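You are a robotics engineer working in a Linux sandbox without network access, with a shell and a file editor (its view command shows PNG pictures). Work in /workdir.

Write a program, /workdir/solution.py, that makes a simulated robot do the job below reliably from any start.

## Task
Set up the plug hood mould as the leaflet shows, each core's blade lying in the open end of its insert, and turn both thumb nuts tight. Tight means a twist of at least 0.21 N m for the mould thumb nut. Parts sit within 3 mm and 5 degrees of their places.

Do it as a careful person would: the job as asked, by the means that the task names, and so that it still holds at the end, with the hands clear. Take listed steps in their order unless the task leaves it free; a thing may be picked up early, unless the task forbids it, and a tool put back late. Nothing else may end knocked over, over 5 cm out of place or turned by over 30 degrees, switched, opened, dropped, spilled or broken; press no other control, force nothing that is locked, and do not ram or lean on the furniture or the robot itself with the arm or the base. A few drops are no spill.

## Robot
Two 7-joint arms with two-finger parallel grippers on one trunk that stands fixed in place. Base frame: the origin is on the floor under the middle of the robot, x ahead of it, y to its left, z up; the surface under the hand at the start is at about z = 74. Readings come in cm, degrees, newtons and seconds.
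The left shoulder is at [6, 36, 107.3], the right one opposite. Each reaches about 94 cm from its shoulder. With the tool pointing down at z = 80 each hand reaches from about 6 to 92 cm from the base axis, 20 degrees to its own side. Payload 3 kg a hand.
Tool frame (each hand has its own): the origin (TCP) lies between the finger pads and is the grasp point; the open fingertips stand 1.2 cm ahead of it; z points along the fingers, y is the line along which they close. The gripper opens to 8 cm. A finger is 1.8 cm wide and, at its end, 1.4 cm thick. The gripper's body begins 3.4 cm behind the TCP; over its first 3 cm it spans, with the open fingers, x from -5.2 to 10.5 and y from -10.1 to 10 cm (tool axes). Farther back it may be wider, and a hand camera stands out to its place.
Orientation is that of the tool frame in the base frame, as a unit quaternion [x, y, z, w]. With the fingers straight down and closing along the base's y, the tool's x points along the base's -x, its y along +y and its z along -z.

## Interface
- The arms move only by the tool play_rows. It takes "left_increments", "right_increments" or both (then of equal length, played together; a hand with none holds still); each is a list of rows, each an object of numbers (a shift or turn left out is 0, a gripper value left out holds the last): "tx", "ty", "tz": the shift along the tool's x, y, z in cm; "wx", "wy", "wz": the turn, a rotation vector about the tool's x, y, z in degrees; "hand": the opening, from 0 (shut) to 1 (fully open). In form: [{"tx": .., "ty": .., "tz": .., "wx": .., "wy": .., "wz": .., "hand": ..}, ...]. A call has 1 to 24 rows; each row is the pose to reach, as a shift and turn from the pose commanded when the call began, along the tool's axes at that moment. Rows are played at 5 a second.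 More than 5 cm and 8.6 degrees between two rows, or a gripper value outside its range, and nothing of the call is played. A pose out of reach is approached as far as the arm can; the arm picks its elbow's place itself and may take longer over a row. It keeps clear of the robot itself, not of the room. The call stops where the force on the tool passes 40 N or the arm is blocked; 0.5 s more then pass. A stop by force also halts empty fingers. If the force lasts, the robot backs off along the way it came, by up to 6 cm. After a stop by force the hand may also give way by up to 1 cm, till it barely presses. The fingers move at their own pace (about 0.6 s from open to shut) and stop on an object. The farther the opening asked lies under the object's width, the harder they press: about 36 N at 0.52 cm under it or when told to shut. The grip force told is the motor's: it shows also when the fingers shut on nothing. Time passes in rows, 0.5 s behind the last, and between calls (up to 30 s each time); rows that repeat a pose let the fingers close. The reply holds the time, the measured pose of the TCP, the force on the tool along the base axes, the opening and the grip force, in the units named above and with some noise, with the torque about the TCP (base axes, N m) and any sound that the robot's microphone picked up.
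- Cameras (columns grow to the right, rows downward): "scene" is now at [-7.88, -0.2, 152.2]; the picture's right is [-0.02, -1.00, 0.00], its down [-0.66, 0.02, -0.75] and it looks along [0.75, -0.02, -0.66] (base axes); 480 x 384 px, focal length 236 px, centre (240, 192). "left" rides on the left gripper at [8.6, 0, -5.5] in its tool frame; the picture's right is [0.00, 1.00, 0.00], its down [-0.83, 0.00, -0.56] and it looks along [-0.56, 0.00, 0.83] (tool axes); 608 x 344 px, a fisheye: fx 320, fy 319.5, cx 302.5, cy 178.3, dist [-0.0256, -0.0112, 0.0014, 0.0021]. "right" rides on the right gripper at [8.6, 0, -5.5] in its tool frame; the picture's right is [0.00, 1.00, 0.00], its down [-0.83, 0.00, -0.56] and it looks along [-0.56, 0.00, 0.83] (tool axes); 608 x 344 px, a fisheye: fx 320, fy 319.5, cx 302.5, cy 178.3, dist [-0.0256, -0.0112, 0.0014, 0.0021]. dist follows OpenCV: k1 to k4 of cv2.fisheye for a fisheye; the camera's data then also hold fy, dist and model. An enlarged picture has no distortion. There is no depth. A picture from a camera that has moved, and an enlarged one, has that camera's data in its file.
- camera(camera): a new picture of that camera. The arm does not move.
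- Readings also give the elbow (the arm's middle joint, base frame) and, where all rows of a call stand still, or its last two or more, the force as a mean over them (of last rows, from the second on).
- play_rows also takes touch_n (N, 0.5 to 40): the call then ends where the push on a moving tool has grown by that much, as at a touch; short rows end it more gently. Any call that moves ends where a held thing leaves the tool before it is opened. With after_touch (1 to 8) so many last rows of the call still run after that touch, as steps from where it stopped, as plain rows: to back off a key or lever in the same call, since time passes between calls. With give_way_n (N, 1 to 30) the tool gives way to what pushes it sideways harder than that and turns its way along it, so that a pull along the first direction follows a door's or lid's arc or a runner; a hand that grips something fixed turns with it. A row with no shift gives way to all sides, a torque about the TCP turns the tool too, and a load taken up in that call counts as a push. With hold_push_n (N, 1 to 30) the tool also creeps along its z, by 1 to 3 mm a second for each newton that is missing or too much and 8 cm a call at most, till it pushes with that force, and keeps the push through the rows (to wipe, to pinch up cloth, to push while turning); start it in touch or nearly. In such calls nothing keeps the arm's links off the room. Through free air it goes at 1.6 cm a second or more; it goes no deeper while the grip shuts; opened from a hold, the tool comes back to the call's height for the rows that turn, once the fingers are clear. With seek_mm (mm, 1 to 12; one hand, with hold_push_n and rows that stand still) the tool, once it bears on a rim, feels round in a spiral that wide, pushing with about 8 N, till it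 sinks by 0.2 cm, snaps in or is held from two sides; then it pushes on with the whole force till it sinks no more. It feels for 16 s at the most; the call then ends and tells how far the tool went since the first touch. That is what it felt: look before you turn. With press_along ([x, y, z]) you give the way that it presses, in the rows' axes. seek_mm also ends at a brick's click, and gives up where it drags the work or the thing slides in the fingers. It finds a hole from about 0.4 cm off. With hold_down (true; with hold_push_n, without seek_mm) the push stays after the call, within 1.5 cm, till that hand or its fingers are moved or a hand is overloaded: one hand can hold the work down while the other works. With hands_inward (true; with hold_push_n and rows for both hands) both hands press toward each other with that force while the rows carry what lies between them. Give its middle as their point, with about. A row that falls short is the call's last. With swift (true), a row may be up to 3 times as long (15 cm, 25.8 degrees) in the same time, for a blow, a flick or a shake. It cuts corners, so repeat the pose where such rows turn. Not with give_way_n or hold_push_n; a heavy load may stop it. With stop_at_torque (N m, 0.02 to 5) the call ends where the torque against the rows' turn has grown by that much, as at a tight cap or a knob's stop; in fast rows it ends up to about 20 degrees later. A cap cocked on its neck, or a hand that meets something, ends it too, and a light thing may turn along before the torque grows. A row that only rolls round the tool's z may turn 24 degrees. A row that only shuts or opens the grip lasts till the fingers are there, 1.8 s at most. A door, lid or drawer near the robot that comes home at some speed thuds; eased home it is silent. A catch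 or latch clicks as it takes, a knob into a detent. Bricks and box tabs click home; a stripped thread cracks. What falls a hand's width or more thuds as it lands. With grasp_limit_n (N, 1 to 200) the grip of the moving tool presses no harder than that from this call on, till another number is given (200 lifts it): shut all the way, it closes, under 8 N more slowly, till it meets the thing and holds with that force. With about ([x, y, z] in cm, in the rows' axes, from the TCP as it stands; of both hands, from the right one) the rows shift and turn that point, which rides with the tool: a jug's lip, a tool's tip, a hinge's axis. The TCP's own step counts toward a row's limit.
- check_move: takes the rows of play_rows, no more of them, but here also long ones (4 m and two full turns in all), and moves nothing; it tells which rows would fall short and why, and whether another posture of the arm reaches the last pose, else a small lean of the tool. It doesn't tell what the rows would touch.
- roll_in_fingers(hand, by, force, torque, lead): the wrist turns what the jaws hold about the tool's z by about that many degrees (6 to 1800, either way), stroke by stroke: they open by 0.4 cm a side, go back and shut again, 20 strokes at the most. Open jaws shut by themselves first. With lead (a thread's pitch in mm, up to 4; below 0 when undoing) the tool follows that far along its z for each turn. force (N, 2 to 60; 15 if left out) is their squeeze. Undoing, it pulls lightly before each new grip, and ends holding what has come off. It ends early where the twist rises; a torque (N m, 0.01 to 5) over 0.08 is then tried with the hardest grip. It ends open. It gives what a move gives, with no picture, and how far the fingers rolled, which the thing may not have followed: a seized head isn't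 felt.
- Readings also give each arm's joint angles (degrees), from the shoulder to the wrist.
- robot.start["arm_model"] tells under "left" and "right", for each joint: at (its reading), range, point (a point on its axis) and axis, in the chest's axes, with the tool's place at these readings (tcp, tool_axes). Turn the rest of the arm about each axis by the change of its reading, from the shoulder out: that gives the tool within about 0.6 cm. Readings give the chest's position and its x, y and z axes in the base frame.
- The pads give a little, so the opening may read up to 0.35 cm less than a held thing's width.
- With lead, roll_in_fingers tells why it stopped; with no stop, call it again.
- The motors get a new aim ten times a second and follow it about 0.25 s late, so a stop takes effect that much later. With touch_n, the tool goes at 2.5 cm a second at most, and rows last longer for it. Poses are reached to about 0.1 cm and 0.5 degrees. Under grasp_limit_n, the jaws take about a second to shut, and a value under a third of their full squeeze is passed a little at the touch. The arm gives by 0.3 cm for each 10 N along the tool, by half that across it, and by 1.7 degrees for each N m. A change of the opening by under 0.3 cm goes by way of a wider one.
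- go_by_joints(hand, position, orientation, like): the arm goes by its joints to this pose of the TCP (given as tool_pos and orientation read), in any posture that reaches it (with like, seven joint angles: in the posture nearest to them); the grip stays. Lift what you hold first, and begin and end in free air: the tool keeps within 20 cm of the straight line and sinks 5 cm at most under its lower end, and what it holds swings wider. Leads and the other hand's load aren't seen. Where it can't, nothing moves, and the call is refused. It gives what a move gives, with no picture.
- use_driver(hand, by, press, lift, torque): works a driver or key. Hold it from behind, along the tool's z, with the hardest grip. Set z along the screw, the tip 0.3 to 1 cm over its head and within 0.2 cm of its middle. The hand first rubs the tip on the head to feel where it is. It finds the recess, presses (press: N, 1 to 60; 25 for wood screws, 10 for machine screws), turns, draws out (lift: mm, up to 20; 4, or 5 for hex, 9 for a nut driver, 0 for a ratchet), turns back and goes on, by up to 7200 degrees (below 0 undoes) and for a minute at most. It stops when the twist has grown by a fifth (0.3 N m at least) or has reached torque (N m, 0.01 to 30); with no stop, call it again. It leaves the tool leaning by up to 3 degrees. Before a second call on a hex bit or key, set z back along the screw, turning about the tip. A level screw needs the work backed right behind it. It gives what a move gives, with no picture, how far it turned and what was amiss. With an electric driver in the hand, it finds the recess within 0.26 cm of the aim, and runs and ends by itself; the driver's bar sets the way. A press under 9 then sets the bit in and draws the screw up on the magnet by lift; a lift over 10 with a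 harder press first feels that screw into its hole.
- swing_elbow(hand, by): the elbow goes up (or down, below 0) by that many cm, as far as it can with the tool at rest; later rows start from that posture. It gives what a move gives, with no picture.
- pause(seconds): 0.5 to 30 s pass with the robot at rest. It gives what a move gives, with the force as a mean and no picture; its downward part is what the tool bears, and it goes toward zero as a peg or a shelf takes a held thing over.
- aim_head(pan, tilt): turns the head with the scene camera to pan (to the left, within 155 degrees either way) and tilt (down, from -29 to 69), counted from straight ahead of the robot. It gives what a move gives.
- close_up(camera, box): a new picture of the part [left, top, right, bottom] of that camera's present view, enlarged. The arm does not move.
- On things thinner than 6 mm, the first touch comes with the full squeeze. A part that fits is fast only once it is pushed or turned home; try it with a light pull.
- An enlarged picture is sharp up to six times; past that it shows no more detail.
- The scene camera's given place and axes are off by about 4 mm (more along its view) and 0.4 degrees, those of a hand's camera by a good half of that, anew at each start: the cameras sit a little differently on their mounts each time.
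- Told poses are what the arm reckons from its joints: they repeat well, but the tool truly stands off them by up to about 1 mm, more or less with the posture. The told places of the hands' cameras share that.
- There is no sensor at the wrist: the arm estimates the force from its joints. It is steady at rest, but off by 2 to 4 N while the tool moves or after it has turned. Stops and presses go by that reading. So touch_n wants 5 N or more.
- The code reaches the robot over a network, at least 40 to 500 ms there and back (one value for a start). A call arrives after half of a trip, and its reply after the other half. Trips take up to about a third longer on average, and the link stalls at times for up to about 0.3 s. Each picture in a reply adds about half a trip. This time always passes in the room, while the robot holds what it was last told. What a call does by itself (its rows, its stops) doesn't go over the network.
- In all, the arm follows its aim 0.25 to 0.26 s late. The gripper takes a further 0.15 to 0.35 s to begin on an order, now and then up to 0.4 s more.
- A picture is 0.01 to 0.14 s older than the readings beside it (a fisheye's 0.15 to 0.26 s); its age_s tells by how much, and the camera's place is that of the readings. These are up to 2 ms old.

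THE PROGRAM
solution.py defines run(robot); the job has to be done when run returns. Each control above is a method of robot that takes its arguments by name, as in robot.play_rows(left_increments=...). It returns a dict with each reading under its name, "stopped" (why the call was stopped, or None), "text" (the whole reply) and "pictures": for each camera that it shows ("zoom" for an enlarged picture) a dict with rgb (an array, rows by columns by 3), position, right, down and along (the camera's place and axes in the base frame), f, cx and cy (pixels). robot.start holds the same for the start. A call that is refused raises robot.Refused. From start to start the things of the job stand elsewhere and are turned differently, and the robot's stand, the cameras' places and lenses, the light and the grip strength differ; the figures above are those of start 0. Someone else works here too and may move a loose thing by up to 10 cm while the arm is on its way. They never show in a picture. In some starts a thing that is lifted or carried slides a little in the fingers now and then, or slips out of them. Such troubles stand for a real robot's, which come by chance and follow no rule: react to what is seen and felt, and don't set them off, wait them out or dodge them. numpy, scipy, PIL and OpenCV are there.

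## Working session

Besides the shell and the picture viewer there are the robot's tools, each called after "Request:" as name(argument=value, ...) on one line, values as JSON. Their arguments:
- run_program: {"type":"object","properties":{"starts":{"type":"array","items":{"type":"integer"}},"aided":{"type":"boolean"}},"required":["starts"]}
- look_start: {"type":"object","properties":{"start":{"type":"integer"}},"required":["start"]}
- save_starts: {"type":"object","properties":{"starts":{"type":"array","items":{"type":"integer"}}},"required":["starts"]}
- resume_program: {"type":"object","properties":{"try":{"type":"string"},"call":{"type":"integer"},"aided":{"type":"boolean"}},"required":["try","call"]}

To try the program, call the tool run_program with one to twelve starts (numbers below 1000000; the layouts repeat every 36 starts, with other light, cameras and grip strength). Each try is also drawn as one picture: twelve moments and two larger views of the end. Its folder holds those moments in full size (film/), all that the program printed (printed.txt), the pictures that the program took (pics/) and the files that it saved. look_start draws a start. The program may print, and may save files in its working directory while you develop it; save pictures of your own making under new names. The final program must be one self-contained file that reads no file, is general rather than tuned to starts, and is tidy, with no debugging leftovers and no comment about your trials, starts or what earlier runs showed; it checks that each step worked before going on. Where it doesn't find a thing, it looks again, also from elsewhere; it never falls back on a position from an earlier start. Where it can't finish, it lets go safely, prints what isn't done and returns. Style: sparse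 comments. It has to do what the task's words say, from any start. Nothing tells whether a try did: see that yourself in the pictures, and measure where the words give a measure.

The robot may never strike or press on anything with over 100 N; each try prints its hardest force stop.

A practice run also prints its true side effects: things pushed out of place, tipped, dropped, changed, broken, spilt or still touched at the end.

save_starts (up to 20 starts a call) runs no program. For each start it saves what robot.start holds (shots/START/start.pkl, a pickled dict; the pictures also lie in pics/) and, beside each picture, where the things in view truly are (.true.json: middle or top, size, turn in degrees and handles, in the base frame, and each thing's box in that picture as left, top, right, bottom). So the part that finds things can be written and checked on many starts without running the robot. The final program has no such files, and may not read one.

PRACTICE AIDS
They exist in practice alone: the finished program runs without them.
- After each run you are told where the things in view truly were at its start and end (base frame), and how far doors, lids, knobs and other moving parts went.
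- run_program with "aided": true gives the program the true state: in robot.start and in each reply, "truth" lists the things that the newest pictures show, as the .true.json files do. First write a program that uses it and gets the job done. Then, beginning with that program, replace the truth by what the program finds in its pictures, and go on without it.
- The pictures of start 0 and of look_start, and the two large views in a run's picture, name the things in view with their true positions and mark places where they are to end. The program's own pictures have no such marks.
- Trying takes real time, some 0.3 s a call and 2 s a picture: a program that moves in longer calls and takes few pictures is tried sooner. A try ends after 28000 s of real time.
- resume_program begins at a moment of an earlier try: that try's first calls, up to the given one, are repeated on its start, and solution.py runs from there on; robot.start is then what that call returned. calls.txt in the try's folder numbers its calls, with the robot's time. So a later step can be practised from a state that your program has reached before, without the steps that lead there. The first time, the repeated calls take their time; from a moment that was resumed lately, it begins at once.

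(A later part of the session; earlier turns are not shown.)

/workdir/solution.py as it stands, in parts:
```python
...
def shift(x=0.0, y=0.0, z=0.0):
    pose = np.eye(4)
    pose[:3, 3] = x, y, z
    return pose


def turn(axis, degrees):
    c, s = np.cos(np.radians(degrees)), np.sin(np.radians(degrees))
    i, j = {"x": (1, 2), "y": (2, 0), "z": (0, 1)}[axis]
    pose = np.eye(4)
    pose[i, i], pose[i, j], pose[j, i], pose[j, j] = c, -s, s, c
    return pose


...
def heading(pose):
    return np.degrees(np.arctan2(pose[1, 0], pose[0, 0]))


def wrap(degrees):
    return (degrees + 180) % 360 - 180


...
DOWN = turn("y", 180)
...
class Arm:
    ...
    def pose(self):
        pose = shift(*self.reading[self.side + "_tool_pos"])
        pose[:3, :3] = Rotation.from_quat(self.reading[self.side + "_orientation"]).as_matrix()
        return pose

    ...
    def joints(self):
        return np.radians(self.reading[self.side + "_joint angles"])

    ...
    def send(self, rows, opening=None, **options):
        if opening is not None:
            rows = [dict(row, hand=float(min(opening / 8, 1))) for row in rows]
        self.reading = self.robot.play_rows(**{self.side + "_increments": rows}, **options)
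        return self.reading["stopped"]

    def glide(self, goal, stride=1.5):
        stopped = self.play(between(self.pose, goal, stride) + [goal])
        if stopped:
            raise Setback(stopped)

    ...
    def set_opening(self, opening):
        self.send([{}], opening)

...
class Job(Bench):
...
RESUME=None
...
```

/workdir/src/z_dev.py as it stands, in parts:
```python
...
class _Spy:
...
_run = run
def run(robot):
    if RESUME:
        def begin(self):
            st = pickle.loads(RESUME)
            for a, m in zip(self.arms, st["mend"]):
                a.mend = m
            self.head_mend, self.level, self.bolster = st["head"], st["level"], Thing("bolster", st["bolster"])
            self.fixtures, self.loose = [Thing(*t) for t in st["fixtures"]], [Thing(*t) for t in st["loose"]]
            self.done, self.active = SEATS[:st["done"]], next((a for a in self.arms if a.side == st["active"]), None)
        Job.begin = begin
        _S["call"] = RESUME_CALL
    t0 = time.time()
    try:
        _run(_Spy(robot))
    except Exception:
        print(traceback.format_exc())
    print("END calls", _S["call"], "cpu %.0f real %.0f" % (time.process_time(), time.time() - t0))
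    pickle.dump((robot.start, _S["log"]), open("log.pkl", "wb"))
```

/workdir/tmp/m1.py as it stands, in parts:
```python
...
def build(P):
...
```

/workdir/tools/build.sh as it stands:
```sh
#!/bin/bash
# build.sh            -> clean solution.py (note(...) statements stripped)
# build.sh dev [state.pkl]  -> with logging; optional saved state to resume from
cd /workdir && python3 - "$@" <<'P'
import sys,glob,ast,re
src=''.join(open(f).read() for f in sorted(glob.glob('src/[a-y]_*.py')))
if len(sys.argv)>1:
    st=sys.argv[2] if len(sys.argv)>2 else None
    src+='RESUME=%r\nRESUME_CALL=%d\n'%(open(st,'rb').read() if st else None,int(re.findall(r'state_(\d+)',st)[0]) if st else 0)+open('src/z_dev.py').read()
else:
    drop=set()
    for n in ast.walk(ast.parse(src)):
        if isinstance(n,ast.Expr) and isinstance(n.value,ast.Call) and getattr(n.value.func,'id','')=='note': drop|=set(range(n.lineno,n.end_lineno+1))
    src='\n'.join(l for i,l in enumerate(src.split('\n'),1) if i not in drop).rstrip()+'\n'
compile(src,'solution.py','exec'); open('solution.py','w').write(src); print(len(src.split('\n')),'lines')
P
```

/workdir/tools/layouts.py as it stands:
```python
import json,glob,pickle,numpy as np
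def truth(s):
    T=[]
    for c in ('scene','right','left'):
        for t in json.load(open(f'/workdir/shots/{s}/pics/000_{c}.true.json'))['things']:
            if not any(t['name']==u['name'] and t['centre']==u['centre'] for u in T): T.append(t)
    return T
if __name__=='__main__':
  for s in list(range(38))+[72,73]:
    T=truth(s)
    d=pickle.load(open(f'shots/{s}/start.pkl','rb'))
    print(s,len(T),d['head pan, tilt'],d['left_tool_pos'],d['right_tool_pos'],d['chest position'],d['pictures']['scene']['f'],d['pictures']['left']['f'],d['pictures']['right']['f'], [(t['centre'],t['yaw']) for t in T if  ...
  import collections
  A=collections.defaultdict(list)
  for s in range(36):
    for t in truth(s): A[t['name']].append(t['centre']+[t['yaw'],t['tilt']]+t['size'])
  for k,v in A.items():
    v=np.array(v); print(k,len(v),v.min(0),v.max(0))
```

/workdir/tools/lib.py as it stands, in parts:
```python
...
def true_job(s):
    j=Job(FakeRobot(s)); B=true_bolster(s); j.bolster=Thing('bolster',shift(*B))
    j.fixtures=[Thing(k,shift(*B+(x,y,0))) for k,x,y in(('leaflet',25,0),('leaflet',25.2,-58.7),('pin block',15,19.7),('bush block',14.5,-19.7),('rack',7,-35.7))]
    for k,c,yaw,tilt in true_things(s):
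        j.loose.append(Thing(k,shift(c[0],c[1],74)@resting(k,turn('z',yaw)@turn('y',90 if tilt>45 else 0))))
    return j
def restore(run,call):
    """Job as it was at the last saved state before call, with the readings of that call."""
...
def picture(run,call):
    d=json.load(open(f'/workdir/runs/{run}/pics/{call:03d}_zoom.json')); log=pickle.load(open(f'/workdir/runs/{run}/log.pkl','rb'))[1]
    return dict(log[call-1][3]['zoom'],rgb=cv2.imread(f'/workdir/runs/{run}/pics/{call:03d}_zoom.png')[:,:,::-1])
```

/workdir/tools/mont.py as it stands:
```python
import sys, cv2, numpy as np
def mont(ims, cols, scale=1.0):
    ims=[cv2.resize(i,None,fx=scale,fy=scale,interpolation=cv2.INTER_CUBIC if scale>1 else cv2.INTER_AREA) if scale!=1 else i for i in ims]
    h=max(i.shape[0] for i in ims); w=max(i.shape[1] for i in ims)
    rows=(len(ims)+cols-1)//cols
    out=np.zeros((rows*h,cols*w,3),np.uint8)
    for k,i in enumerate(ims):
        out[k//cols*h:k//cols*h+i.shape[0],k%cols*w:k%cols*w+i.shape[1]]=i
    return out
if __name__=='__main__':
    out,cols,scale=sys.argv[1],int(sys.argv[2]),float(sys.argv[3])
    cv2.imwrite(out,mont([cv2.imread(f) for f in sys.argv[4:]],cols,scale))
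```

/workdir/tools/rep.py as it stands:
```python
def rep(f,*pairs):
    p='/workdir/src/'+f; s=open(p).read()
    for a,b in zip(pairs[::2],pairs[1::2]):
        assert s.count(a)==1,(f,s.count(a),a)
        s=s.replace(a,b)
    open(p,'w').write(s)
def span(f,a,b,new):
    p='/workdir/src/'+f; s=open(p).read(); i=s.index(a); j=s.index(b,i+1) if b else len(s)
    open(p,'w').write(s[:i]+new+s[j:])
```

```bash
cd /workdir && awk '/===== thumb nut@-/{f=1} f' runs/010_start10/printed.txt | grep -vE "^(left_|right_|chest|head|time_s|$)" | cut -c1-420 | head -48
```

```text
#201 ===== thumb nut@-10.8 
#201 plan thumb nut[ 79.86 -19.1   74.78] h0 t0 s0.72 e8.2 thumb nut@-10.8 -> Move(right c0.02 w3.0 hc0.0 open5.2/4.2 pick y-45 l0 end y-45 l0) (0.2s) 
#201 plan thumb nut[72.35 25.02 74.78] h-0 t0 s0.69 e7.8 thumb nut@-10.8 -> Move(left c0.64 w3.0 hc0.0 open5.2/4.2 pick y0 l0 end y-45 l0) (0.4s) 
   .202 play r n13  t471 [79.85, -19.15, 82.01] F [-0.6, 0.8, 1.3] w 5.17 0.1 q [21, 57, -12, 70, 12, 55, 52] 
#203 look [thumb nut[ 80.   -19.09  74.77] h0 t0 s0.69 e7.9; thumb nut[ 80.25 -19.31  74.81] h180 t180 s0.42 e4.5; thumb nut[ 80.14 -19.12  75.47] h-29 t90 s0.33 e1.8] v203_026_look.jpg
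#203 inspect right thumb nut[ 79.86 -19.1   74.78] h0 t0 s0.72 e8.2 -> thumb nut[ 80.   -19.09  74.77] h0 t0 s0.69 e7.9 (0.1s) 
#203 plan thumb nut[ 80.   -19.09  74.77] h0 t0 s0.69 e7.9 thumb nut@-10.8 -> Move(right c0.01 w3.0 hc0.0 open5.2/4.2 pick y-45 l0 end y-45 l0) (0.2s) 
   .204 play r n5  t474 [80.05, -19.11, 81.04] F [-0.6, -0.6, 0.8] w 5.17 0.0 q [21, 58, -12, 68, 13, 55, 52] 
   .205 play r n11 {'touch_n': 9} t477 [79.98, -19.04, 76.02] F [-0.6, 0.5, 0.2] w 5.17 0.0 q [20, 64, -11, 65, 13, 52, 52] 
   .206 play r n2  t478 [79.99, -19.11, 76.02] F [0.3, 0.9, 0.1] w 5.17 0.1 q [20, 64, -11, 65, 13, 52, 52] 
   .207 play r n1  t480 [79.99, -19.1, 76.01] F [0.2, 0.9, 0.9] w 2.92 35.0 q [20, 64, -11, 65, 13, 52, 52] 
   .208 play r n4  t482 [80.05, -19.07, 79.03] F [-0.3, 1.1, 0.5] w 2.92 35.0 q [20, 60, -11, 67, 13, 54, 52] 
#208 pick Move(right c0.01 w3.0 hc0.0 open5.2/4.2 pick y-45 l0 end y-45 l0) -> None (0.0s) 
   .209 play r n11  t485 [64.27, -16.8, 84.14] F [-0.1, 0.4, 0.0] w 2.92 34.7 q [31, 31, -13, 113, 11, 38, 56] 
#210 aim [-0.   -0.01  0.03 -0.08 -0.41  0.49 -0.06  0.   -0.   -0.05  0.23 -0.  ] 0.760 v210_027_aim.jpg
   .211 play r n3  t487 [64.3, -16.91, 83.54] F [0.1, 0.6, 0.8] w 2.92 34.8 q [30, 31, -13, 113, 11, 37, 55] 
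   .212 play r n20 {'touch_n': 7} t491 [64.31, -16.85, 81.81] F [-0.7, 0.5, -0.4] w 2.92 34.7 q [30, 33, -12, 113, 12, 35, 55] stopped in row 16 (right hand): the force on the tool changed by as much as was asked; the commanded pose now lies on the row's line, as far along as the tool got
#212 short 0.764 [ 0.06 -0.03  0.76] 
#212 insert Move(right c0.01 w3.0 hc0.0 open5.2/4.2 pick y-45 l0 end y-45 l0) thumb nut@-10.8 -> None (0.1s) 
   .213 roll r n1 {'by': 1800, 'force': 15, 'torque': 0.3, 'lead': 1.25} t558 [64.29, -16.82, 81.69] F [0.9, 0.9, -2.5] w 4.58 0.1 q [42, 36, -24, 112, 22, 37, 119] 
#213 time_s: 558.2
fingers rolled: 970.0
strokes: 6 
   .214 roll r n1 {'by': 1800, 'force': 15, 'torque': 0.3, 'lead': 1.25} t622 [64.31, -16.87, 81.56] F [0.9, 0.0, -2.4] w 4.45 0.0 q [43, 36, -25, 112, 23, 37, 119] 
#214 time_s: 622.0
fingers rolled: 900.0
strokes: 6 
   .215 roll r n1 {'by': 1800, 'force': 15, 'torque': 0.3, 'lead': 1.25} t688 [64.22, -16.86, 81.56] F [0.4, -1.4, -1.5] w 4.41 0.0 q [43, 36, -25, 112, 24, 38, 118] 
#215 time_s: 687.9
fingers rolled: 900.0
strokes: 6 
   .216 roll r n1 {'by': 1800, 'force': 15, 'torque': 0.3, 'lead': 1.25} t755 [64.32, -16.64, 81.58] F [0.1, -0.2, -2.4] w 4.49 0.1 q [44, 37, -26, 111, 23, 39, 119] 
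#216 time_s: 754.7
fingers rolled: 900.0
strokes: 6 
   .217 roll r n1 {'by': 1800, 'force': 15, 'torque': 0.3, 'lead': 1.25} t820 [64.27, -16.76, 81.52] F [0.8, -1.7, -2.4] w 4.49 0.1 q [45, 37, -27, 111, 24, 38, 118] 
#217 time_s: 820.2
fingers rolled: 900.0
strokes: 6 
   .218 roll r n1 {'by': 1800, 'force': 15, 'torque': 0.3, 'lead': 1.25} t885 [64.16, -16.66, 81.56] F [0.7, -0.1, -2.0] w 4.49 0.0 q [45, 37, -27, 112, 24, 38, 119] 
#218 time_s: 884.7
fingers rolled: 900.0
strokes: 6 
   .219 roll r n1 {'by': 1800, 'force': 15, 'torque': 0.3, 'lead': 1.25} t940 [63.77, -16.61, 81.61] F [-0.2, 0.6, 0.5] w 4.54 0.1 q [26, 33, -7, 112, 4, 36, 41] the twist at the wrist rose to the torque asked for
#219 time_s: 940.3
fingers rolled: 480.0
strokes: 5
stopped: the twist at the wrist rose to the torque asked for 
```

```bash
cd /workdir && python3 - <<'E'
import pickle
st,log=pickle.load(open('runs/010_start10/log.pkl','rb'))
print(log[212][2]['text']); print(log[218][2].keys())
for i in (209,211,212,213,216,218,225):
    T=log[i][2].get('truth'); print(i+1,None if T is None else [t for t in T if 'nut' in t['name']])
E
python3 tools/mont.py tmp/a.png 3 0.66 runs/010_start10/v{094,126,182,197,210,226}*.jpg; ls runs/010_start10/film
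```

```text
time_s: 558.2
left_tool_pos: [36.01, 48.05, 106.03]
left_orientation: [0.003, 1.0, 0.003, -0.001]
left_contact_force: [1.2, 0.8, -0.7]
left_mean force: [1.28, 0.96, -0.99]
left_wrist_torque: [0.05, 0.27, 0.1]
left_gripper_width: 5.19
left_gripper_force: 0.0
left_joint angles: [-37.6, -42.3, 14.9, 157.4, 10.7, 64.3, -31.5]
left_elbow: [-4.91, 25.0, 136.0]
right_tool_pos: [64.29, -16.82, 81.69]
right_orientation: [0.844, 0.537, -0.002, 0.003]
right_contact_force: [0.9, 0.9, -2.5]
right_mean force: [0.67, 0.66, -2.29]
right_wrist_torque: [-0.06, 0.2, -0.05]
right_gripper_width: 4.58
right_gripper_force: 0.1
right_joint angles: [41.8, 35.8, -23.9, 111.9, 22.4, 37.0, 118.9]
right_elbow: [26.6, -22.1, 128.48]
chest position: [-0.01, 0.0, 107.3]
chest axes: [[1.0, 0.0, 0.0], [0.0, 1.0, 0.0], [0.0, 0.0, 1.0]]
head pan, tilt: [-0.1, 45.9]
fingers rolled: 970.0
strokes: 6
dict_keys(['stopped', 'text', 'time_s', 'left_tool_pos', 'left_orientation', 'left_contact_force', 'left_mean force', 'left_wrist_torque', 'left_gripper_width', 'left_gripper_force', 'left_joint angles', 'left_elbow', 'right_tool_pos', 'right_orientation', 'right_contact_force', 'right_mean force', 'right_wrist_torque', 'right_gripper_width', 'right_gripper_force', 'right_joint angles', 'right_elbow', 'chest position', 'chest axes', 'head pan, tilt', 'fingers rolled', 'strokes', 'truth'])
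210 [{'name': 'mould thumb nut', 'centre': [72.2, 25.1, 74.8], 'size': [3.0, 3.0, 1.6], 'yaw': 42.0, 'tilt': 0, 'foot_top_z': [74.0, 75.6]}, {'name': 'mould thumb nut', 'centre': [64.3, -16.7, 82.9], 'size': [3.0, 3.0, 1.6], 'yaw': -163.0, 'tilt': 1, 'foot_top_z': [82.1, 83.7]}]
212 [{'name': 'mould thumb nut', 'centre': [72.2, 25.1, 74.8], 'size': [3.0, 3.0, 1.6], 'yaw': 42.0, 'tilt': 0, 'foot_top_z': [74.0, 75.6]}, {'name': 'mould thumb nut', 'centre': [64.3, -16.8, 80.6], 'size': [3.0, 3.0, 1.6], 'yaw': -162.0, 'tilt': 0, 'foot_top_z': [79.8, 81.4]}]
213 [{'name': 'mould thumb nut', 'centre': [72.2, 25.1, 74.8], 'size': [3.0, 3.0, 1.6], 'yaw': 42.0, 'tilt': 0, 'foot_top_z': [74.0, 75.6]}, {'name': 'mould thumb nut', 'centre': [64.3, -16.8, 80.2], 'size': [3.0, 3.0, 1.6], 'yaw': -40.0, 'tilt': 0, 'foot_top_z': [79.4, 81.0]}]
214 [{'name': 'mould thumb nut', 'centre': [72.2, 25.1, 74.8], 'size': [3.0, 3.0, 1.6], 'yaw': 42.0, 'tilt': 0, 'foot_top_z': [74.0, 75.6]}, {'name': 'mould thumb nut', 'centre': [64.3, -16.8, 79.9], 'size': [3.0, 3.0, 1.6], 'yaw': 140.0, 'tilt': 0, 'foot_top_z': [79.1, 80.7]}]
217 [{'name': 'mould thumb nut', 'centre': [72.2, 25.1, 74.8], 'size': [3.0, 3.0, 1.6], 'yaw': 42.0, 'tilt': 0, 'foot_top_z': [74.0, 75.6]}, {'name': 'mould thumb nut', 'centre': [64.2, -16.8, 79.8], 'size': [3.0, 3.0, 1.6], 'yaw': 175.0, 'tilt': 0, 'foot_top_z': [79.0, 80.6]}]
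219 [{'name': 'mould thumb nut', 'centre': [72.2, 25.1, 74.8], 'size': [3.0, 3.0, 1.6], 'yaw': 42.0, 'tilt': 0, 'foot_top_z': [74.0, 75.6]}, {'name': 'mould thumb nut', 'centre': [64.2, -16.8, 79.8], 'size': [3.0, 3.0, 1.6], 'yaw': 174.0, 'tilt': 0, 'foot_top_z': [79.0, 80.6]}]
226 [{'name': 'mould thumb nut', 'centre': [72.2, 25.1, 74.8], 'size': [3.0, 3.0, 1.6], 'yaw': 42.0, 'tilt': 0, 'foot_top_z': [74.0, 75.6]}, {'name': 'mould thumb nut', 'centre': [64.2, -16.8, 79.8], 'size': [3.0, 3.0, 1.6], 'yaw': 174.0, 'tilt': 0, 'foot_top_z': [79.0, 80.6]}]
00_0s.png
01_31s.png
02_59s.png
03_105s.png
04_134s.png
05_168s.png
06_215s.png
07_271s.png
08_343s.png
09_474s.png
10_755s.png
11_968s.png
```

View /workdir/tmp/a.png

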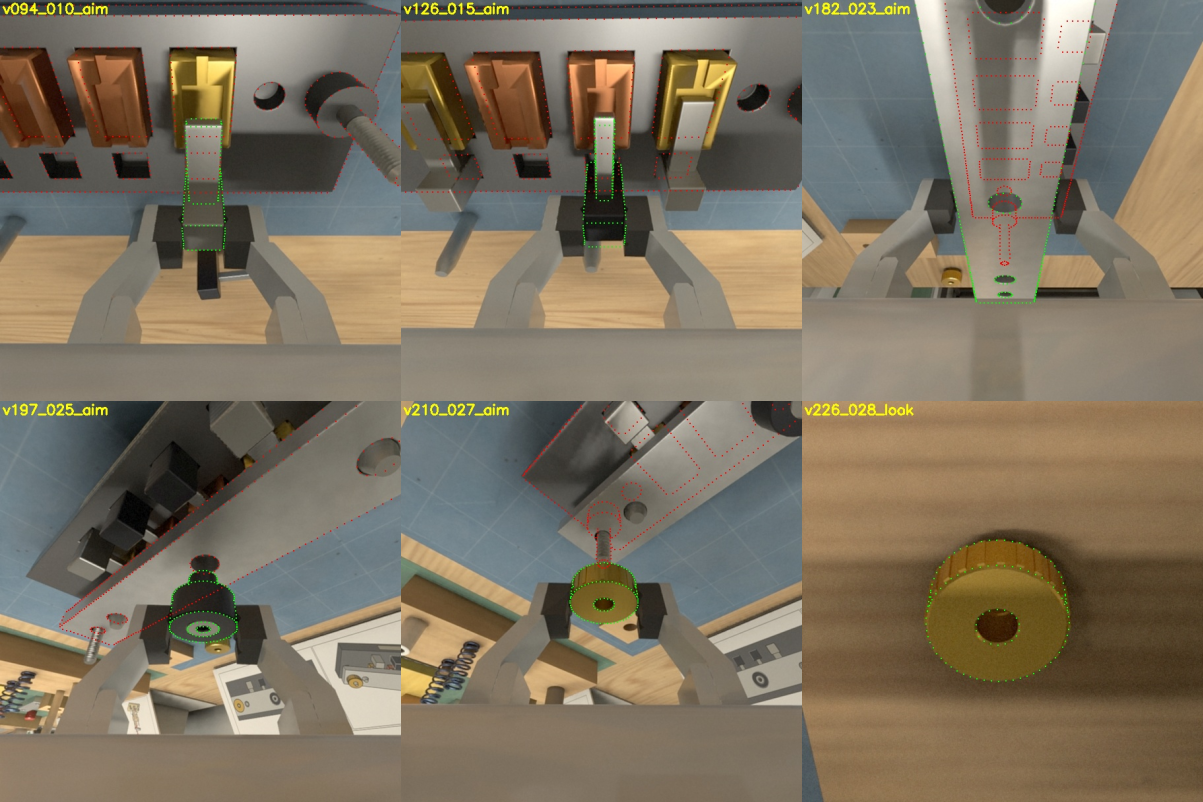

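```bash
cd /workdir
cat > tmp/exp1.py <<'E'

def run(robot):
    a=Arm(robot,'right')
    def show(tag):
        r=a.reading; T=[(t['centre'],t['yaw']) for t in r.get('truth',[]) if 'nut' in t['name'] and t['centre'][2]>77]
        print(tag,'t',r['time_s'],r['right_tool_pos'],'F',r.get('right_mean force',r['right_contact_force']),'T',r['right_wrist_torque'],'w',a.opening,r['right_gripper_force'],'q7',r['right_joint angles'][6],T,(r['stopped'] or '')[:90],[l for l in r['text'].split('\n') if 'sound' in l or 'heard' in l])
    show('start')
    a.set_opening(3.9); show('open')
    P=a.pose[:3,3].copy()+(0,0.05,-0.1); turned=0
    def roll(deg,step=24,**k):
        n=int(np.ceil(abs(deg)/step)); return a.send([{'wz':wrap(deg*(i+1)/n)} for i in range(n)],**k)
    for i in range(10):
        roll(-190-np.degrees(a.joints[6])); show('back')
        z=max(P[2]-turned/360*.125,80.95)
        a.glide(shift(P[0],P[1],z)@turn('z',heading(a.pose@DOWN))@DOWN); 
        a.send([{}],0); show('shut')
        q=np.degrees(a.joints[6]); s=roll(288,24 if i<6 else 12,stop_at_torque=.25); turned+=np.degrees(a.joints[6])-q; show('turn %d'%turned)
        if s and i>5: break
        a.set_opening(3.9)
    for k in range(3):
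        a.reading=robot.pause(seconds=.5); show('rest')
    a.set_opening(3.9); show('open'); roll(-60-np.degrees(a.joints[6])); a.send([{}],0); show('shut')
    for k in range(14):
        roll(1.5); show('more')
    a.set_opening(3.9); show('open'); a.send([{}],0); show('shut')
    for k in range(8):
        roll(-1.5); show('undo')
E
tools/build.sh; cat tmp/exp1.py >> solution.py; tail -n +62 tmp/plan.txt | grep -v -E "time|thumb nut.*Move" | cut -c1-200
```

```text
1236 lines
20 brass insert[67.5 13.2 75. ] h161 t0 Move(left c2.60 w4.0 hc1.0 open6.2/5.2 pick y71 l10 end y-90 l10) [0. 0. 5.] 
22 slim core[ 83.7 -36.2  75.6] h53 t0 Move(right c3.00 w1.6 hc0.0 open3.8/2.0 pick y53 l0 end y0 l0) [0. 0. 3.] 
23 wide core[ 68.7 -28.8  75.6] h173 t0 Move(right c4.27 w5.2 hc0.5 open7.4/6.4 pick y83 l10 end y15 l10 STAGE) [0. 0. 2.] 
23 slim core[ 86.7 -26.5  75.6] h-133 t0 Move(right c7.41 w1.6 hc3.0 open3.8/2.8 pick y47 l18 end y75 l10 STAGE) [0. 5.] 
25 NO PLAN guide pin[66.8 19.5 74.6] h-158 t90 s0.00 e0.0
25 NO PLAN thumb nut[ 86.7  -27.1   74.78] h122 t0 s0.00 e0.0
26 brass insert[64.5 16.5 75. ] h-81 t0 Move(left c3.38 w2.4 hc0.0 open4.6/3.6 pick y-81 l0 end y-90 l0 STAGE) [0. 0. 1.] 
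26 wide core[83.  -6.6 75.6] h95 t0 Move(right c4.27 w5.2 hc0.5 open7.4/6.4 pick y-175 l20 end y135 l20 STAGE) [0. 3.] 
26 guide pin[84.7  3.6 76.1] h100 t0 Move(left c2.73 w1.2 hc0.0 open3.4/2.4 pick y150 l20 end y-90 l20) [0. 0. 2.] 
28 sprue bush[86.5  -1.9  75.22] h-77 t0 Move(right c4.09 w2.8 hc0.6 open5.0/4.0 pick y30 l30 end y30 l30) [0. 0. 2.] 
28 NO PLAN thumb nut[88.    3.9  74.78] h11 t0 s0.00 e0.0
29 NO PLAN guide pin[77.9 23.2 74.6] h-73 t90 s0.00 e0.0
29 top plate[79.5 -1.8 74.8] h0 t0 Move(right c4.97 w4.4 hc0.0 open6.6/5.6 pick y90 l20 end y90 l20 STAGE) [0. 0. 3.] 
29 sprue bush[86.3   3.8  75.22] h47 t0 Move(left c3.86 w2.8 hc0.6 open5.0/4.0 pick y-30 l30 end y-30 l30) [0. 0. 3.] 
30 top plate[71.7 -1.8 74.8] h-1 t0 Move(left c3.00 w4.4 hc0.0 open5.2/5.6 pick y-91 l0 end y-90 l0) [0. 2.] 
32 sprue bush[83.5  -5.8  75.22] h5 t0 Move(right c2.56 w2.8 hc0.6 open5.0/4.0 pick y-0 l20 end y0 l20) [0. 0. 1.] 
33 guide pin[88.3 -9.4 76.1] h-121 t0 Move(right c3.02 w1.2 hc0.0 open3.4/2.4 pick y-165 l30 end y-90 l30) [0. 0. 2.] 
33 NO PLAN thumb nut[77.    0.4  74.78] h-153 t0 s0.00 e0.0
35 NO PLAN wide core[ 93.5 -33.5  75.6] h-175 t0 s0.00 e0.0
35 NO PLAN top plate[83.2 -4.5 74.8] h-175 t0 s0.00 e0.0
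```

Request:
resume_program(try="010_start10", call=212, aided=true)

```text
start 10: the program crashed; ended at 491 s after 0 calls; force stops 0; side effects: hm nut1 is still touched; picture: runs/011_start10/film.png
truly, at the start (base frame, cm): brass cavity insert middle [53.1, 7.1, 75.0], turned -59.0 degrees; wide core pin middle [55.1, -31.1, 75.6], turned 133.0 degrees; copper cavity insert middle [64.3, 18.9, 75.0], turned -103.0 degrees; slim core pin middle [62.5, -29.9, 75.6], turned 79.0 degrees; copper cavity insert middle [59.1, 10.6, 75.0], turned -103.0 degrees; slim core pin middle [48.8, -13.6, 75.6], turned -168.0 degrees; brass cavity insert middle [66.4, 12.3, 75.0], turned -105.0 degrees; wide core pin middle [71.3, -27.8, 75.6], turned 165.0 degrees; guide pin middle [53.5, -7.0, 76.1], turned 120.0 degrees; guide pin middle [52.9, 2.4, 76.1], turned 59.0 degrees; mould top plate middle [72.7, -6.9, 74.8], turned -89.0 degrees; sprue bush middle [79.7, -31.6, 75.2], turned 32.0 degrees; mould thumb nut middle [72.2, 25.1, 74.8], turned 42.0 degrees; mould thumb nut middle [80.0, -19.0, 74.8], turned -163.0 degrees; nylon spacer middle [60.0, -38.9, 78.3], turned -90.0 degrees; mould bolster middle [63.0, -6.0, 77.6], turned -90.0 degrees
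truly, at the end (base frame, cm): brass cavity insert middle [64.3, -0.5, 76.4], turned -90.0 degrees; wide core pin middle [62.2, -0.6, 77.0], turned -90.0 degrees; copper cavity insert middle [64.3, -4.2, 76.4], turned -90.0 degrees; slim core pin middle [62.2, -4.2, 77.0], turned -90.0 degrees; copper cavity insert middle [64.3, -7.8, 76.4], turned -90.0 degrees; slim core pin middle [62.2, -7.7, 77.0], turned -90.0 degrees; brass cavity insert middle [64.3, -11.3, 76.4], turned -90.0 degrees; wide core pin middle [62.2, -11.4, 77.0], turned -90.0 degrees; guide pin middle [64.3, -14.2, 77.5], turned 120.0 degrees; guide pin middle [64.3, 2.2, 77.5], turned 74.0 degrees; mould top plate middle [64.3, -6.0, 78.2], turned -90.0 degrees; sprue bush middle [64.2, -5.9, 79.2], turned 61.0 degrees; mould thumb nut middle [72.2, 25.1, 74.8], turned 42.0 degrees; mould thumb nut middle [64.3, -16.8, 80.6], turned -162.0 degrees; mould bolster middle [63.0, -6.0, 77.6], turned -90.0 degrees; sprue bush block middle [77.5, -25.7, 74.8], turned -90.0 degrees
Traceback (most recent call last):
  File "solution.py", line 1238, in run
    a=Arm(robot,'right')
  File "solution.py", line 705, in __init__
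    self.mount = inverse(self.pose) @ told_pose(robot.start["pictures"][side])
                                                ~~~~~~~~~~~~~~~~~~~~~~~^^^^^^
KeyError: 'right'
```

```bash
cd /workdir && python3 - <<'E'
import re
p='tools/build.sh'; s=open(p).read()
s=s.replace("""    src+='RESUME=%r\\nRESUME_CALL=%d\\n'%(open(st,'rb').read() if st else None,""","""    if st:
        import pickle,os,numpy as np
        D=pickle.load(open(st,'rb')); S=pickle.load(open(os.path.dirname(st)+'/log.pkl','rb'))[0]; S.pop('truth',None)
        for q in S['pictures'].values(): q['rgb']=np.zeros(q['rgb'].shape[:2]+(0,),np.uint8)
        D['start']=S
    src+='RESUME=%r\\nRESUME_CALL=%d\\n'%(pickle.dumps(D) if st else None,""")
open(p,'w').write(s)
exec(open('/workdir/tools/rep.py').read())
rep('z_dev.py','''def run(robot):
    if RESUME:
        def begin(self):
            st = pickle.loads(RESUME)
            for a, m in zip(self.arms, st["mend"]):
                a.mend = m
''','''def run(robot):
    spy = _Spy(robot)
    if RESUME:
        st = pickle.loads(RESUME)
        spy.start = st["start"]

        def begin(self):
            for a, m in zip(self.arms, st["mend"]):
                a.mend, a.reading = m, robot.start
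''','_run(_Spy(robot))','_run(spy)','pickle.dump((robot.start,','pickle.dump((spy.start,')
s=open('tmp/exp1.py').read().replace("def run(robot):\n    a=Arm(robot,'right')","def _run(robot):\n    j=Job(robot); j.begin(); a=j.arms[1]; a.robot=robot._r")
open('tmp/exp1.py','w').write(s)
E
tools/build.sh dev runs/010_start10/state_201.pkl; cat tmp/exp1.py >> solution.py
```

```text
1379 lines
```

Request:
resume_program(try="010_start10", call=212, aided=true)

```text
start 10: the program ran to its end; ended at 629 s after 75 calls; force stops 0; side effects: hm nut1 is still touched; picture: runs/012_start10/film.png
truly, at the start (base frame, cm): brass cavity insert middle [53.1, 7.1, 75.0], turned -59.0 degrees; wide core pin middle [55.1, -31.1, 75.6], turned 133.0 degrees; copper cavity insert middle [64.3, 18.9, 75.0], turned -103.0 degrees; slim core pin middle [62.5, -29.9, 75.6], turned 79.0 degrees; copper cavity insert middle [59.1, 10.6, 75.0], turned -103.0 degrees; slim core pin middle [48.8, -13.6, 75.6], turned -168.0 degrees; brass cavity insert middle [66.4, 12.3, 75.0], turned -105.0 degrees; wide core pin middle [71.3, -27.8, 75.6], turned 165.0 degrees; guide pin middle [53.5, -7.0, 76.1], turned 120.0 degrees; guide pin middle [52.9, 2.4, 76.1], turned 59.0 degrees; mould top plate middle [72.7, -6.9, 74.8], turned -89.0 degrees; sprue bush middle [79.7, -31.6, 75.2], turned 32.0 degrees; mould thumb nut middle [72.2, 25.1, 74.8], turned 42.0 degrees; mould thumb nut middle [80.0, -19.0, 74.8], turned -163.0 degrees; nylon spacer middle [60.0, -38.9, 78.3], turned -90.0 degrees; mould bolster middle [63.0, -6.0, 77.6], turned -90.0 degrees
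truly, at the end (base frame, cm): brass cavity insert middle [64.3, -0.6, 76.4], turned -90.0 degrees; wide core pin middle [62.2, -0.6, 77.0], turned -90.0 degrees; slim core pin middle [62.2, -4.2, 77.0], turned -90.0 degrees; slim core pin middle [62.2, -7.7, 77.0], turned -90.0 degrees; wide core pin middle [62.2, -11.4, 77.0], turned -90.0 degrees; guide pin middle [64.3, -14.2, 77.5], turned 120.0 degrees; guide pin middle [64.3, 2.2, 77.5], turned 74.0 degrees; mould top plate middle [64.3, -6.0, 78.2], turned -90.0 degrees; sprue bush middle [64.2, -6.0, 79.2], turned 61.0 degrees; mould thumb nut middle [72.2, 25.1, 74.8], turned 42.0 degrees; mould thumb nut middle [64.3, -16.8, 79.8], turned 169.0 degrees; mould bolster middle [63.0, -6.0, 77.6], turned -90.0 degrees; sprue bush block middle [77.5, -25.7, 74.8], turned -90.0 degrees; return spring middle [66.0, -38.9, 79.0], turned -90.0 degrees; nylon spacer middle [60.0, -38.9, 78.3], turned -90.0 degrees; guide rod middle [72.5, -38.9, 84.2], turned -90.0 degrees
.88 34.2 q7 -62.4 [([64.3, -16.8, 79.8], 170.0)]  []
more t 609.7 [64.26, -16.89, 80.96] F [-3.0, -1.0, -1.1] T [-0.1, 0.28, 0.13] w 2.88 34.6 q7 -61.2 [([64.3, -16.8, 79.8], 169.0)]  []
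more t 610.7 [64.26, -16.85, 80.96] F [-3.9, -2.7, -1.6] T [-0.07, -0.01, 0.28] w 2.9 35.1 q7 -59.6 [([64.3, -16.8, 79.8], 169.0)]  []
more t 611.8 [64.26, -16.84, 80.95] F [-4.7, -2.0, 0.0] T [0.07, 0.15, 0.23] w 2.9 35.3 q7 -58.3 [([64.3, -16.8, 79.8], 169.0)]  []
more t 612.7 [64.26, -16.83, 80.95] F [-4.8, -1.6, 0.1] T [-0.01, 0.31, 0.19] w 2.92 34.9 q7 -56.9 [([64.3, -16.8, 79.8], 169.0)]  []
more t 613.8 [64.26, -16.84, 80.94] F [-3.8, -0.8, -1.6] T [-0.1, 0.31, 0.17] w 2.92 34.9 q7 -55.6 [([64.3, -16.8, 79.8], 169.0)]  []
more t 614.8 [64.25, -16.87, 80.94] F [-4.9, -0.8, -0.8] T [-0.11, 0.27, 0.08] w 2.92 35.2 q7 -54.4 [([64.3, -16.8, 79.8], 169.0)]  []
more t 615.8 [64.25, -16.88, 80.94] F [-6.0, -2.9, -0.1] T [0.01, 0.01, 0.07] w 2.92 35.0 q7 -53.0 [([64.3, -16.8, 79.8], 169.0)]  []
more t 616.8 [64.26, -16.84, 80.93] F [-4.2, -0.5, -0.9] T [-0.04, 0.21, 0.09] w 2.92 34.6 q7 -51.3 [([64.3, -16.8, 79.8], 169.0)]  []
open t 618.6 [64.26, -16.84, 80.93] F [0.47, -0.49, -2.71] T [-0.06, 0.38, -0.23] w 3.93 0.0 q7 -51.2 [([64.3, -16.8, 79.8], 169.0)]  []
shut t 620.0 [64.26, -16.84, 80.93] F [1.06, -0.64, -2.41] T [0.03, 0.29, -0.15] w 2.92 34.5 q7 -51.2 [([64.3, -16.8, 79.8], 169.0)]  []
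undo t 621.1 [64.26, -16.83, 80.93] F [-3.6, -0.9, -0.7] T [0.16, 0.31, -0.38] w 2.92 35.1 q7 -51.7 [([64.3, -16.8, 79.8], 169.0)]  []
undo t 622.0 [64.28, -16.8, 80.92] F [-2.4, -0.2, -2.1] T [0.02, 0.28, -0.22] w 2.92 35.0 q7 -53.5 [([64.3, -16.8, 79.8], 169.0)]  []
undo t 623.1 [64.29, -16.78, 80.92] F [-3.6, 0.2, -2.6] T [0.04, 0.29, -0.31] w 2.92 35.1 q7 -54.6 [([64.3, -16.8, 79.8], 169.0)]  []
undo t 624.2 [64.29, -16.75, 80.92] F [-4.1, 1.3, -2.4] T [-0.1, 0.15, -0.32] w 2.92 35.3 q7 -56.0 [([64.3, -16.8, 79.8], 169.0)]  []
undo t 625.2 [64.29, -16.76, 80.92] F [-5.5, 1.1, -0.8] T [-0.06, 0.24, -0.35] w 2.92 34.8 q7 -57.4 [([64.3, -16.8, 79.8], 169.0)]  []
undo t 626.4 [64.29, -16.74, 80.94] F [-3.6, 0.8, -2.8] T [0.1, 0.11, -0.28] w 2.9 34.8 q7 -58.7 [([64.3, -16.8, 79.8], 169.0)]  []
undo t 627.4 [64.28, -16.75, 80.95] F [-2.8, 1.3, -2.9] T [-0.14, 0.4, -0.11] w 2.9 34.9 q7 -60.1 [([64.3, -16.8, 79.8], 169.0)]  []
undo t 628.4 [64.28, -16.78, 80.95] F [-3.6, 1.2, -2.6] T [-0.14, 0.25, -0.1] w 2.88 34.6 q7 -61.7 [([64.3, -16.8, 79.8], 169.0)]  []
END calls 204 cpu 1 real 196
```

```bash
cd /workdir; cut -c1-230 runs/012_start10/printed.txt | head -40
```

```text
start t 490.9 [64.3, -16.83, 81.82] F [-0.7, 0.5, -0.4] T [0.1, 0.06, 0.15] w 2.92 34.8 q7 54.9 [([64.3, -16.8, 80.6], -162.0)] stopped in row 16 (right hand): the force on the tool changed by as much as was asked; the []
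open t 492.7 [64.3, -16.83, 81.82] F [-0.69, 0.6, -0.25] T [0.08, 0.07, 0.19] w 3.93 0.1 q7 54.9 [([64.3, -16.8, 80.6], -162.0)]  []
back t 495.8 [64.31, -16.75, 81.85] F [-3.1, 1.9, 4.6] T [0.3, -0.75, 0.86] w 3.93 0.1 q7 -160.6 [([64.3, -16.8, 80.6], -162.0)]  []
shut t 498.5 [64.27, -16.79, 81.71] F [-3.59, 1.31, 4.04] T [0.48, -0.76, 0.83] w 2.92 34.7 q7 -160.3 [([64.3, -16.8, 80.6], -162.0)]  []
turn 253 t 502.4 [64.3, -16.85, 81.63] F [2.2, -1.3, -5.9] T [-0.45, 0.74, -0.9] w 2.92 35.0 q7 93.2 [([64.3, -16.8, 80.5], -90.0)]  []
back t 508.1 [64.23, -16.85, 81.7] F [-0.3, 0.9, 0.7] T [-0.16, -0.13, 0.05] w 3.93 0.1 q7 -156.7 [([64.3, -16.8, 80.5], -90.0)]  []
shut t 510.8 [64.31, -16.82, 81.6] F [0.88, -0.82, 1.13] T [-0.11, -0.02, 0.04] w 2.86 34.9 q7 -156.7 [([64.3, -16.8, 80.5], -90.0)]  []
turn 508 t 514.0 [64.28, -16.81, 81.53] F [5.1, -6.0, -6.2] T [-0.35, 1.0, -0.96] w 2.86 35.0 q7 97.8 [([64.3, -16.8, 80.4], -18.0)]  []
back t 518.7 [64.25, -16.78, 81.59] F [0.1, 0.0, 0.5] T [-0.01, -0.05, -0.04] w 3.84 0.0 q7 -156.5 [([64.3, -16.8, 80.4], -18.0)]  []
shut t 521.4 [64.36, -16.76, 81.6] F [0.28, -0.38, 0.63] T [-0.03, 0.05, -0.07] w 2.92 34.6 q7 -156.4 [([64.3, -16.8, 80.4], -18.0)]  []
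turn 761 t 524.6 [64.29, -16.75, 81.5] F [0.5, -3.8, -6.4] T [-0.33, 0.82, -0.87] w 2.92 34.9 q7 97.4 [([64.3, -16.8, 80.3], 53.0)]  []
back t 529.3 [64.32, -16.74, 81.6] F [0.0, 0.8, 0.3] T [-0.04, 0.06, -0.1] w 3.91 0.1 q7 -155.9 [([64.3, -16.8, 80.3], 53.0)]  []
shut t 532.0 [64.35, -16.78, 81.43] F [0.5, -0.19, 0.56] T [-0.1, 0.12, 0.05] w 2.9 35.2 q7 -155.5 [([64.3, -16.8, 80.3], 53.0)]  []
turn 1015 t 535.2 [64.28, -16.82, 81.36] F [0.0, -3.8, -7.0] T [-0.14, 0.74, -0.98] w 2.86 34.5 q7 98.0 [([64.3, -16.8, 80.2], 130.0)]  []
back t 540.2 [64.33, -16.85, 81.42] F [-0.9, -0.2, -0.8] T [0.01, -0.21, -0.3] w 3.84 0.0 q7 -156.0 [([64.3, -16.8, 80.2], 130.0)]  []
shut t 542.8 [64.36, -16.79, 81.43] F [0.31, -2.59, -0.99] T [0.14, -0.13, -0.08] w 2.92 35.1 q7 -155.2 [([64.3, -16.8, 80.2], 130.0)]  []
turn 1269 t 546.0 [64.27, -16.75, 81.35] F [2.8, -0.4, -7.2] T [-0.58, 0.85, -0.9] w 2.92 34.8 q7 99.0 [([64.3, -16.8, 80.1], -158.0)]  []
back t 551.2 [64.28, -16.7, 81.41] F [-1.1, 2.3, -0.1] T [-0.21, 0.03, -0.12] w 3.91 0.1 q7 -155.5 [([64.3, -16.8, 80.1], -158.0)]  []
shut t 553.8 [64.36, -16.77, 81.22] F [-1.27, 0.71, -0.03] T [0.02, -0.05, 0.1] w 2.9 34.9 q7 -155.3 [([64.3, -16.8, 80.1], -158.0)]  []
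turn 1522 t 557.1 [64.28, -16.76, 81.13] F [-0.2, -0.7, -7.2] T [-0.51, 1.0, -0.98] w 2.9 34.5 q7 97.8 [([64.3, -16.8, 80.0], -84.0)]  []
back t 562.9 [64.3, -16.78, 81.23] F [-0.1, 1.7, 0.2] T [-0.23, -0.07, -0.1] w 3.89 0.1 q7 -155.1 [([64.3, -16.8, 80.0], -85.0)]  []
shut t 565.4 [64.3, -16.8, 81.23] F [0.44, 1.1, 0.66] T [-0.21, 0.01, -0.19] w 2.88 35.2 q7 -155.3 [([64.3, -16.8, 80.0], -85.0)]  []
turn 1775 t 571.8 [64.29, -16.84, 81.15] F [2.9, -5.6, -7.2] T [-0.36, 1.05, -0.76] w 2.86 34.9 q7 98.0 [([64.3, -16.8, 79.9], -17.0)]  []
back t 576.4 [64.31, -16.79, 81.25] F [0.8, -1.3, -1.0] T [0.04, 0.08, 0.06] w 3.86 0.1 q7 -155.6 [([64.3, -16.8, 79.9], -17.0)]  []
shut t 579.0 [64.36, -16.77, 81.06] F [1.1, -2.58, -0.74] T [0.16, 0.13, 0.19] w 2.92 35.1 q7 -155.5 [([64.3, -16.8, 79.9], -17.0)]  []
turn 2028 t 584.6 [64.28, -16.73, 81.07] F [3.1, -1.5, -7.8] T [-0.46, 0.9, -0.67] w 2.92 34.7 q7 97.6 [([64.3, -16.8, 79.8], 171.0)]  []
back t 589.7 [64.26, -16.75, 81.1] F [-1.3, 2.9, -0.4] T [-0.37, -0.22, -0.17] w 3.91 0.1 q7 -155.5 [([64.3, -16.8, 79.8], 170.0)]  []
shut t 592.5 [64.37, -16.78, 81.0] F [-1.33, 1.1, 0.96] T [-0.25, -0.18, -0.02] w 2.92 34.7 q7 -154.7 [([64.3, -16.8, 79.8], 170.0)]  []
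turn 2039 t 593.8 [64.27, -16.79, 81.0] F [-2.3, 0.3, 0.6] T [-0.08, 0.06, 0.29] w 2.88 35.0 q7 -144.1 [([64.3, -16.8, 79.8], 170.0)] stopped in row 3 (right hand): the torque grew by the amount asked; the commanded pose is  []
rest t 595.2 [64.28, -16.79, 81.0] F [-3.57, -0.34, -0.25] T [0.25, -0.08, 0.06] w 2.86 35.1 q7 -144.1 [([64.3, -16.8, 79.8], 170.0)]  []
rest t 596.5 [64.28, -16.79, 81.0] F [-3.72, -0.52, 0.31] T [-0.17, 0.08, 0.25] w 2.86 34.8 q7 -144.2 [([64.3, -16.8, 79.8], 170.0)]  []
rest t 597.9 [64.28, -16.79, 81.0] F [-2.87, -0.05, 0.77] T [0.31, 0.06, 0.25] w 2.86 35.2 q7 -144.2 [([64.3, -16.8, 79.8], 170.0)]  []
open t 599.7 [64.39, -16.82, 81.0] F [-0.79, 0.15, 0.78] T [0.02, 0.17, -0.1] w 3.86 0.1 q7 -143.8 [([64.3, -16.8, 79.8], 170.0)]  []
shut t 602.6 [64.28, -16.79, 81.0] F [-0.89, -0.08, -1.07] T [-0.09, 0.21, -0.19] w 2.86 35.2 q7 -69.1 [([64.3, -16.8, 79.8], 170.0)]  []
more t 603.6 [64.28, -16.81, 81.0] F [-4.3, -0.8, 0.1] T [-0.2, 0.2, 0.02] w 2.86 35.5 q7 -68.3 [([64.3, -16.8, 79.8], 170.0)]  []
more t 604.7 [64.28, -16.83, 81.0] F [-3.3, -0.3, -2.1] T [0.09, 0.19, -0.13] w 2.86 35.2 q7 -67.6 [([64.3, -16.8, 79.8], 170.0)]  []
more t 605.6 [64.27, -16.88, 80.98] F [-4.6, -0.7, -1.6] T [-0.09, 0.17, 0.02] w 2.86 35.4 q7 -66.7 [([64.3, -16.8, 79.8], 170.0)]  []
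more t 606.6 [64.26, -16.87, 80.97] F [-4.1, -1.0, -1.6] T [-0.13, 0.12, 0.05] w 2.86 34.3 q7 -65.3 [([64.3, -16.8, 79.8], 170.0)]  []
more t 607.7 [64.26, -16.89, 80.97] F [-5.0, -0.3, -0.4] T [-0.23, 0.02, 0.3] w 2.86 35.3 q7 -64.1 [([64.3, -16.8, 79.8], 170.0)]  []
more t 608.7 [64.26, -16.87, 80.96] F [-3.6, -2.2, -1.2] T [-0.04, 0.24, 0.29] w 2.88 34.2 q7 -62.4 [([64.3, -16.8, 79.8], 170.0)]  []
```

```bash
cd /workdir && grep -n -E " (571.8|576.4) s" runs/012_start10/calls.txt; head -3 runs/012_start10/calls.txt; python3 - <<'E'
s=open('/workdir/tmp/exp1.py').read()
s=s[:s.index("    show('start')")]+'''
    def roll(deg,step=24,**k):
        n=int(np.ceil(abs(deg)/step)); return a.send([{'wz':wrap(deg*(i+1)/n)} for i in range(n)],**k)
    def mean(tag,n=8):
        T=[]
        for k in range(n):
            a.reading=a.robot.pause(seconds=.5); T.append(a.reading['right_wrist_torque'][2])
        show(tag+' MEAN %.2f sd %.2f'%(np.mean(T),np.std(T)))
    def rif(**k):
        a.reading=a.robot.roll_in_fingers(hand='right',**k); show('rif %s %s %s'%(k,a.reading['fingers rolled'],a.reading['strokes']))
    roll(-70-np.degrees(a.joints[6])); a.glide(shift(64.28,-16.79,81.0)@turn('z',heading(a.pose@DOWN))@DOWN)
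    mean('open'); a.send([{}],0,grasp_limit_n=25); 
    roll(50,4,stop_at_torque=.15); show('loose'); mean('loose'); a.set_opening(3.9); mean('open')
    roll(-50); rif(by=50,force=25,torque=.22,lead=1.25)
    for i in range(3):
        roll(-70-np.degrees(a.joints[6])); a.send([{}],0,grasp_limit_n=25); roll(60,4,stop_at_torque=.15); show('stroke'); a.set_opening(3.9)
    roll(-70-np.degrees(a.joints[6])); a.send([{}],0,grasp_limit_n=25)
    for i in range(7):
        roll(5); mean('slip25',5)
    a.set_opening(3.9); mean('open')
    roll(-70-np.degrees(a.joints[6])); a.send([{}],0,grasp_limit_n=25); roll(96); show('fast25')
    a.send([{}],3.9,grasp_limit_n=200);  roll(-70-np.degrees(a.joints[6]))
    rif(by=90,force=60,torque=.3,lead=1.25)
    rif(by=90,force=60,torque=.5,lead=1.25)
    roll(-70-np.degrees(a.joints[6])); a.send([{}],0); roll(96); show('fast35')
'''
open('/workdir/tmp/exp2.py','w').write(s)
E
tools/build.sh dev runs/010_start10/state_201.pkl; cat tmp/exp2.py >> solution.py
```

```text
247:247 571.8 s play_rows
249:249 576.4 s play_rows
1 2.5 s play_rows
2 4.8 s play_rows
3 6.2 s aim_head
1379 lines
```

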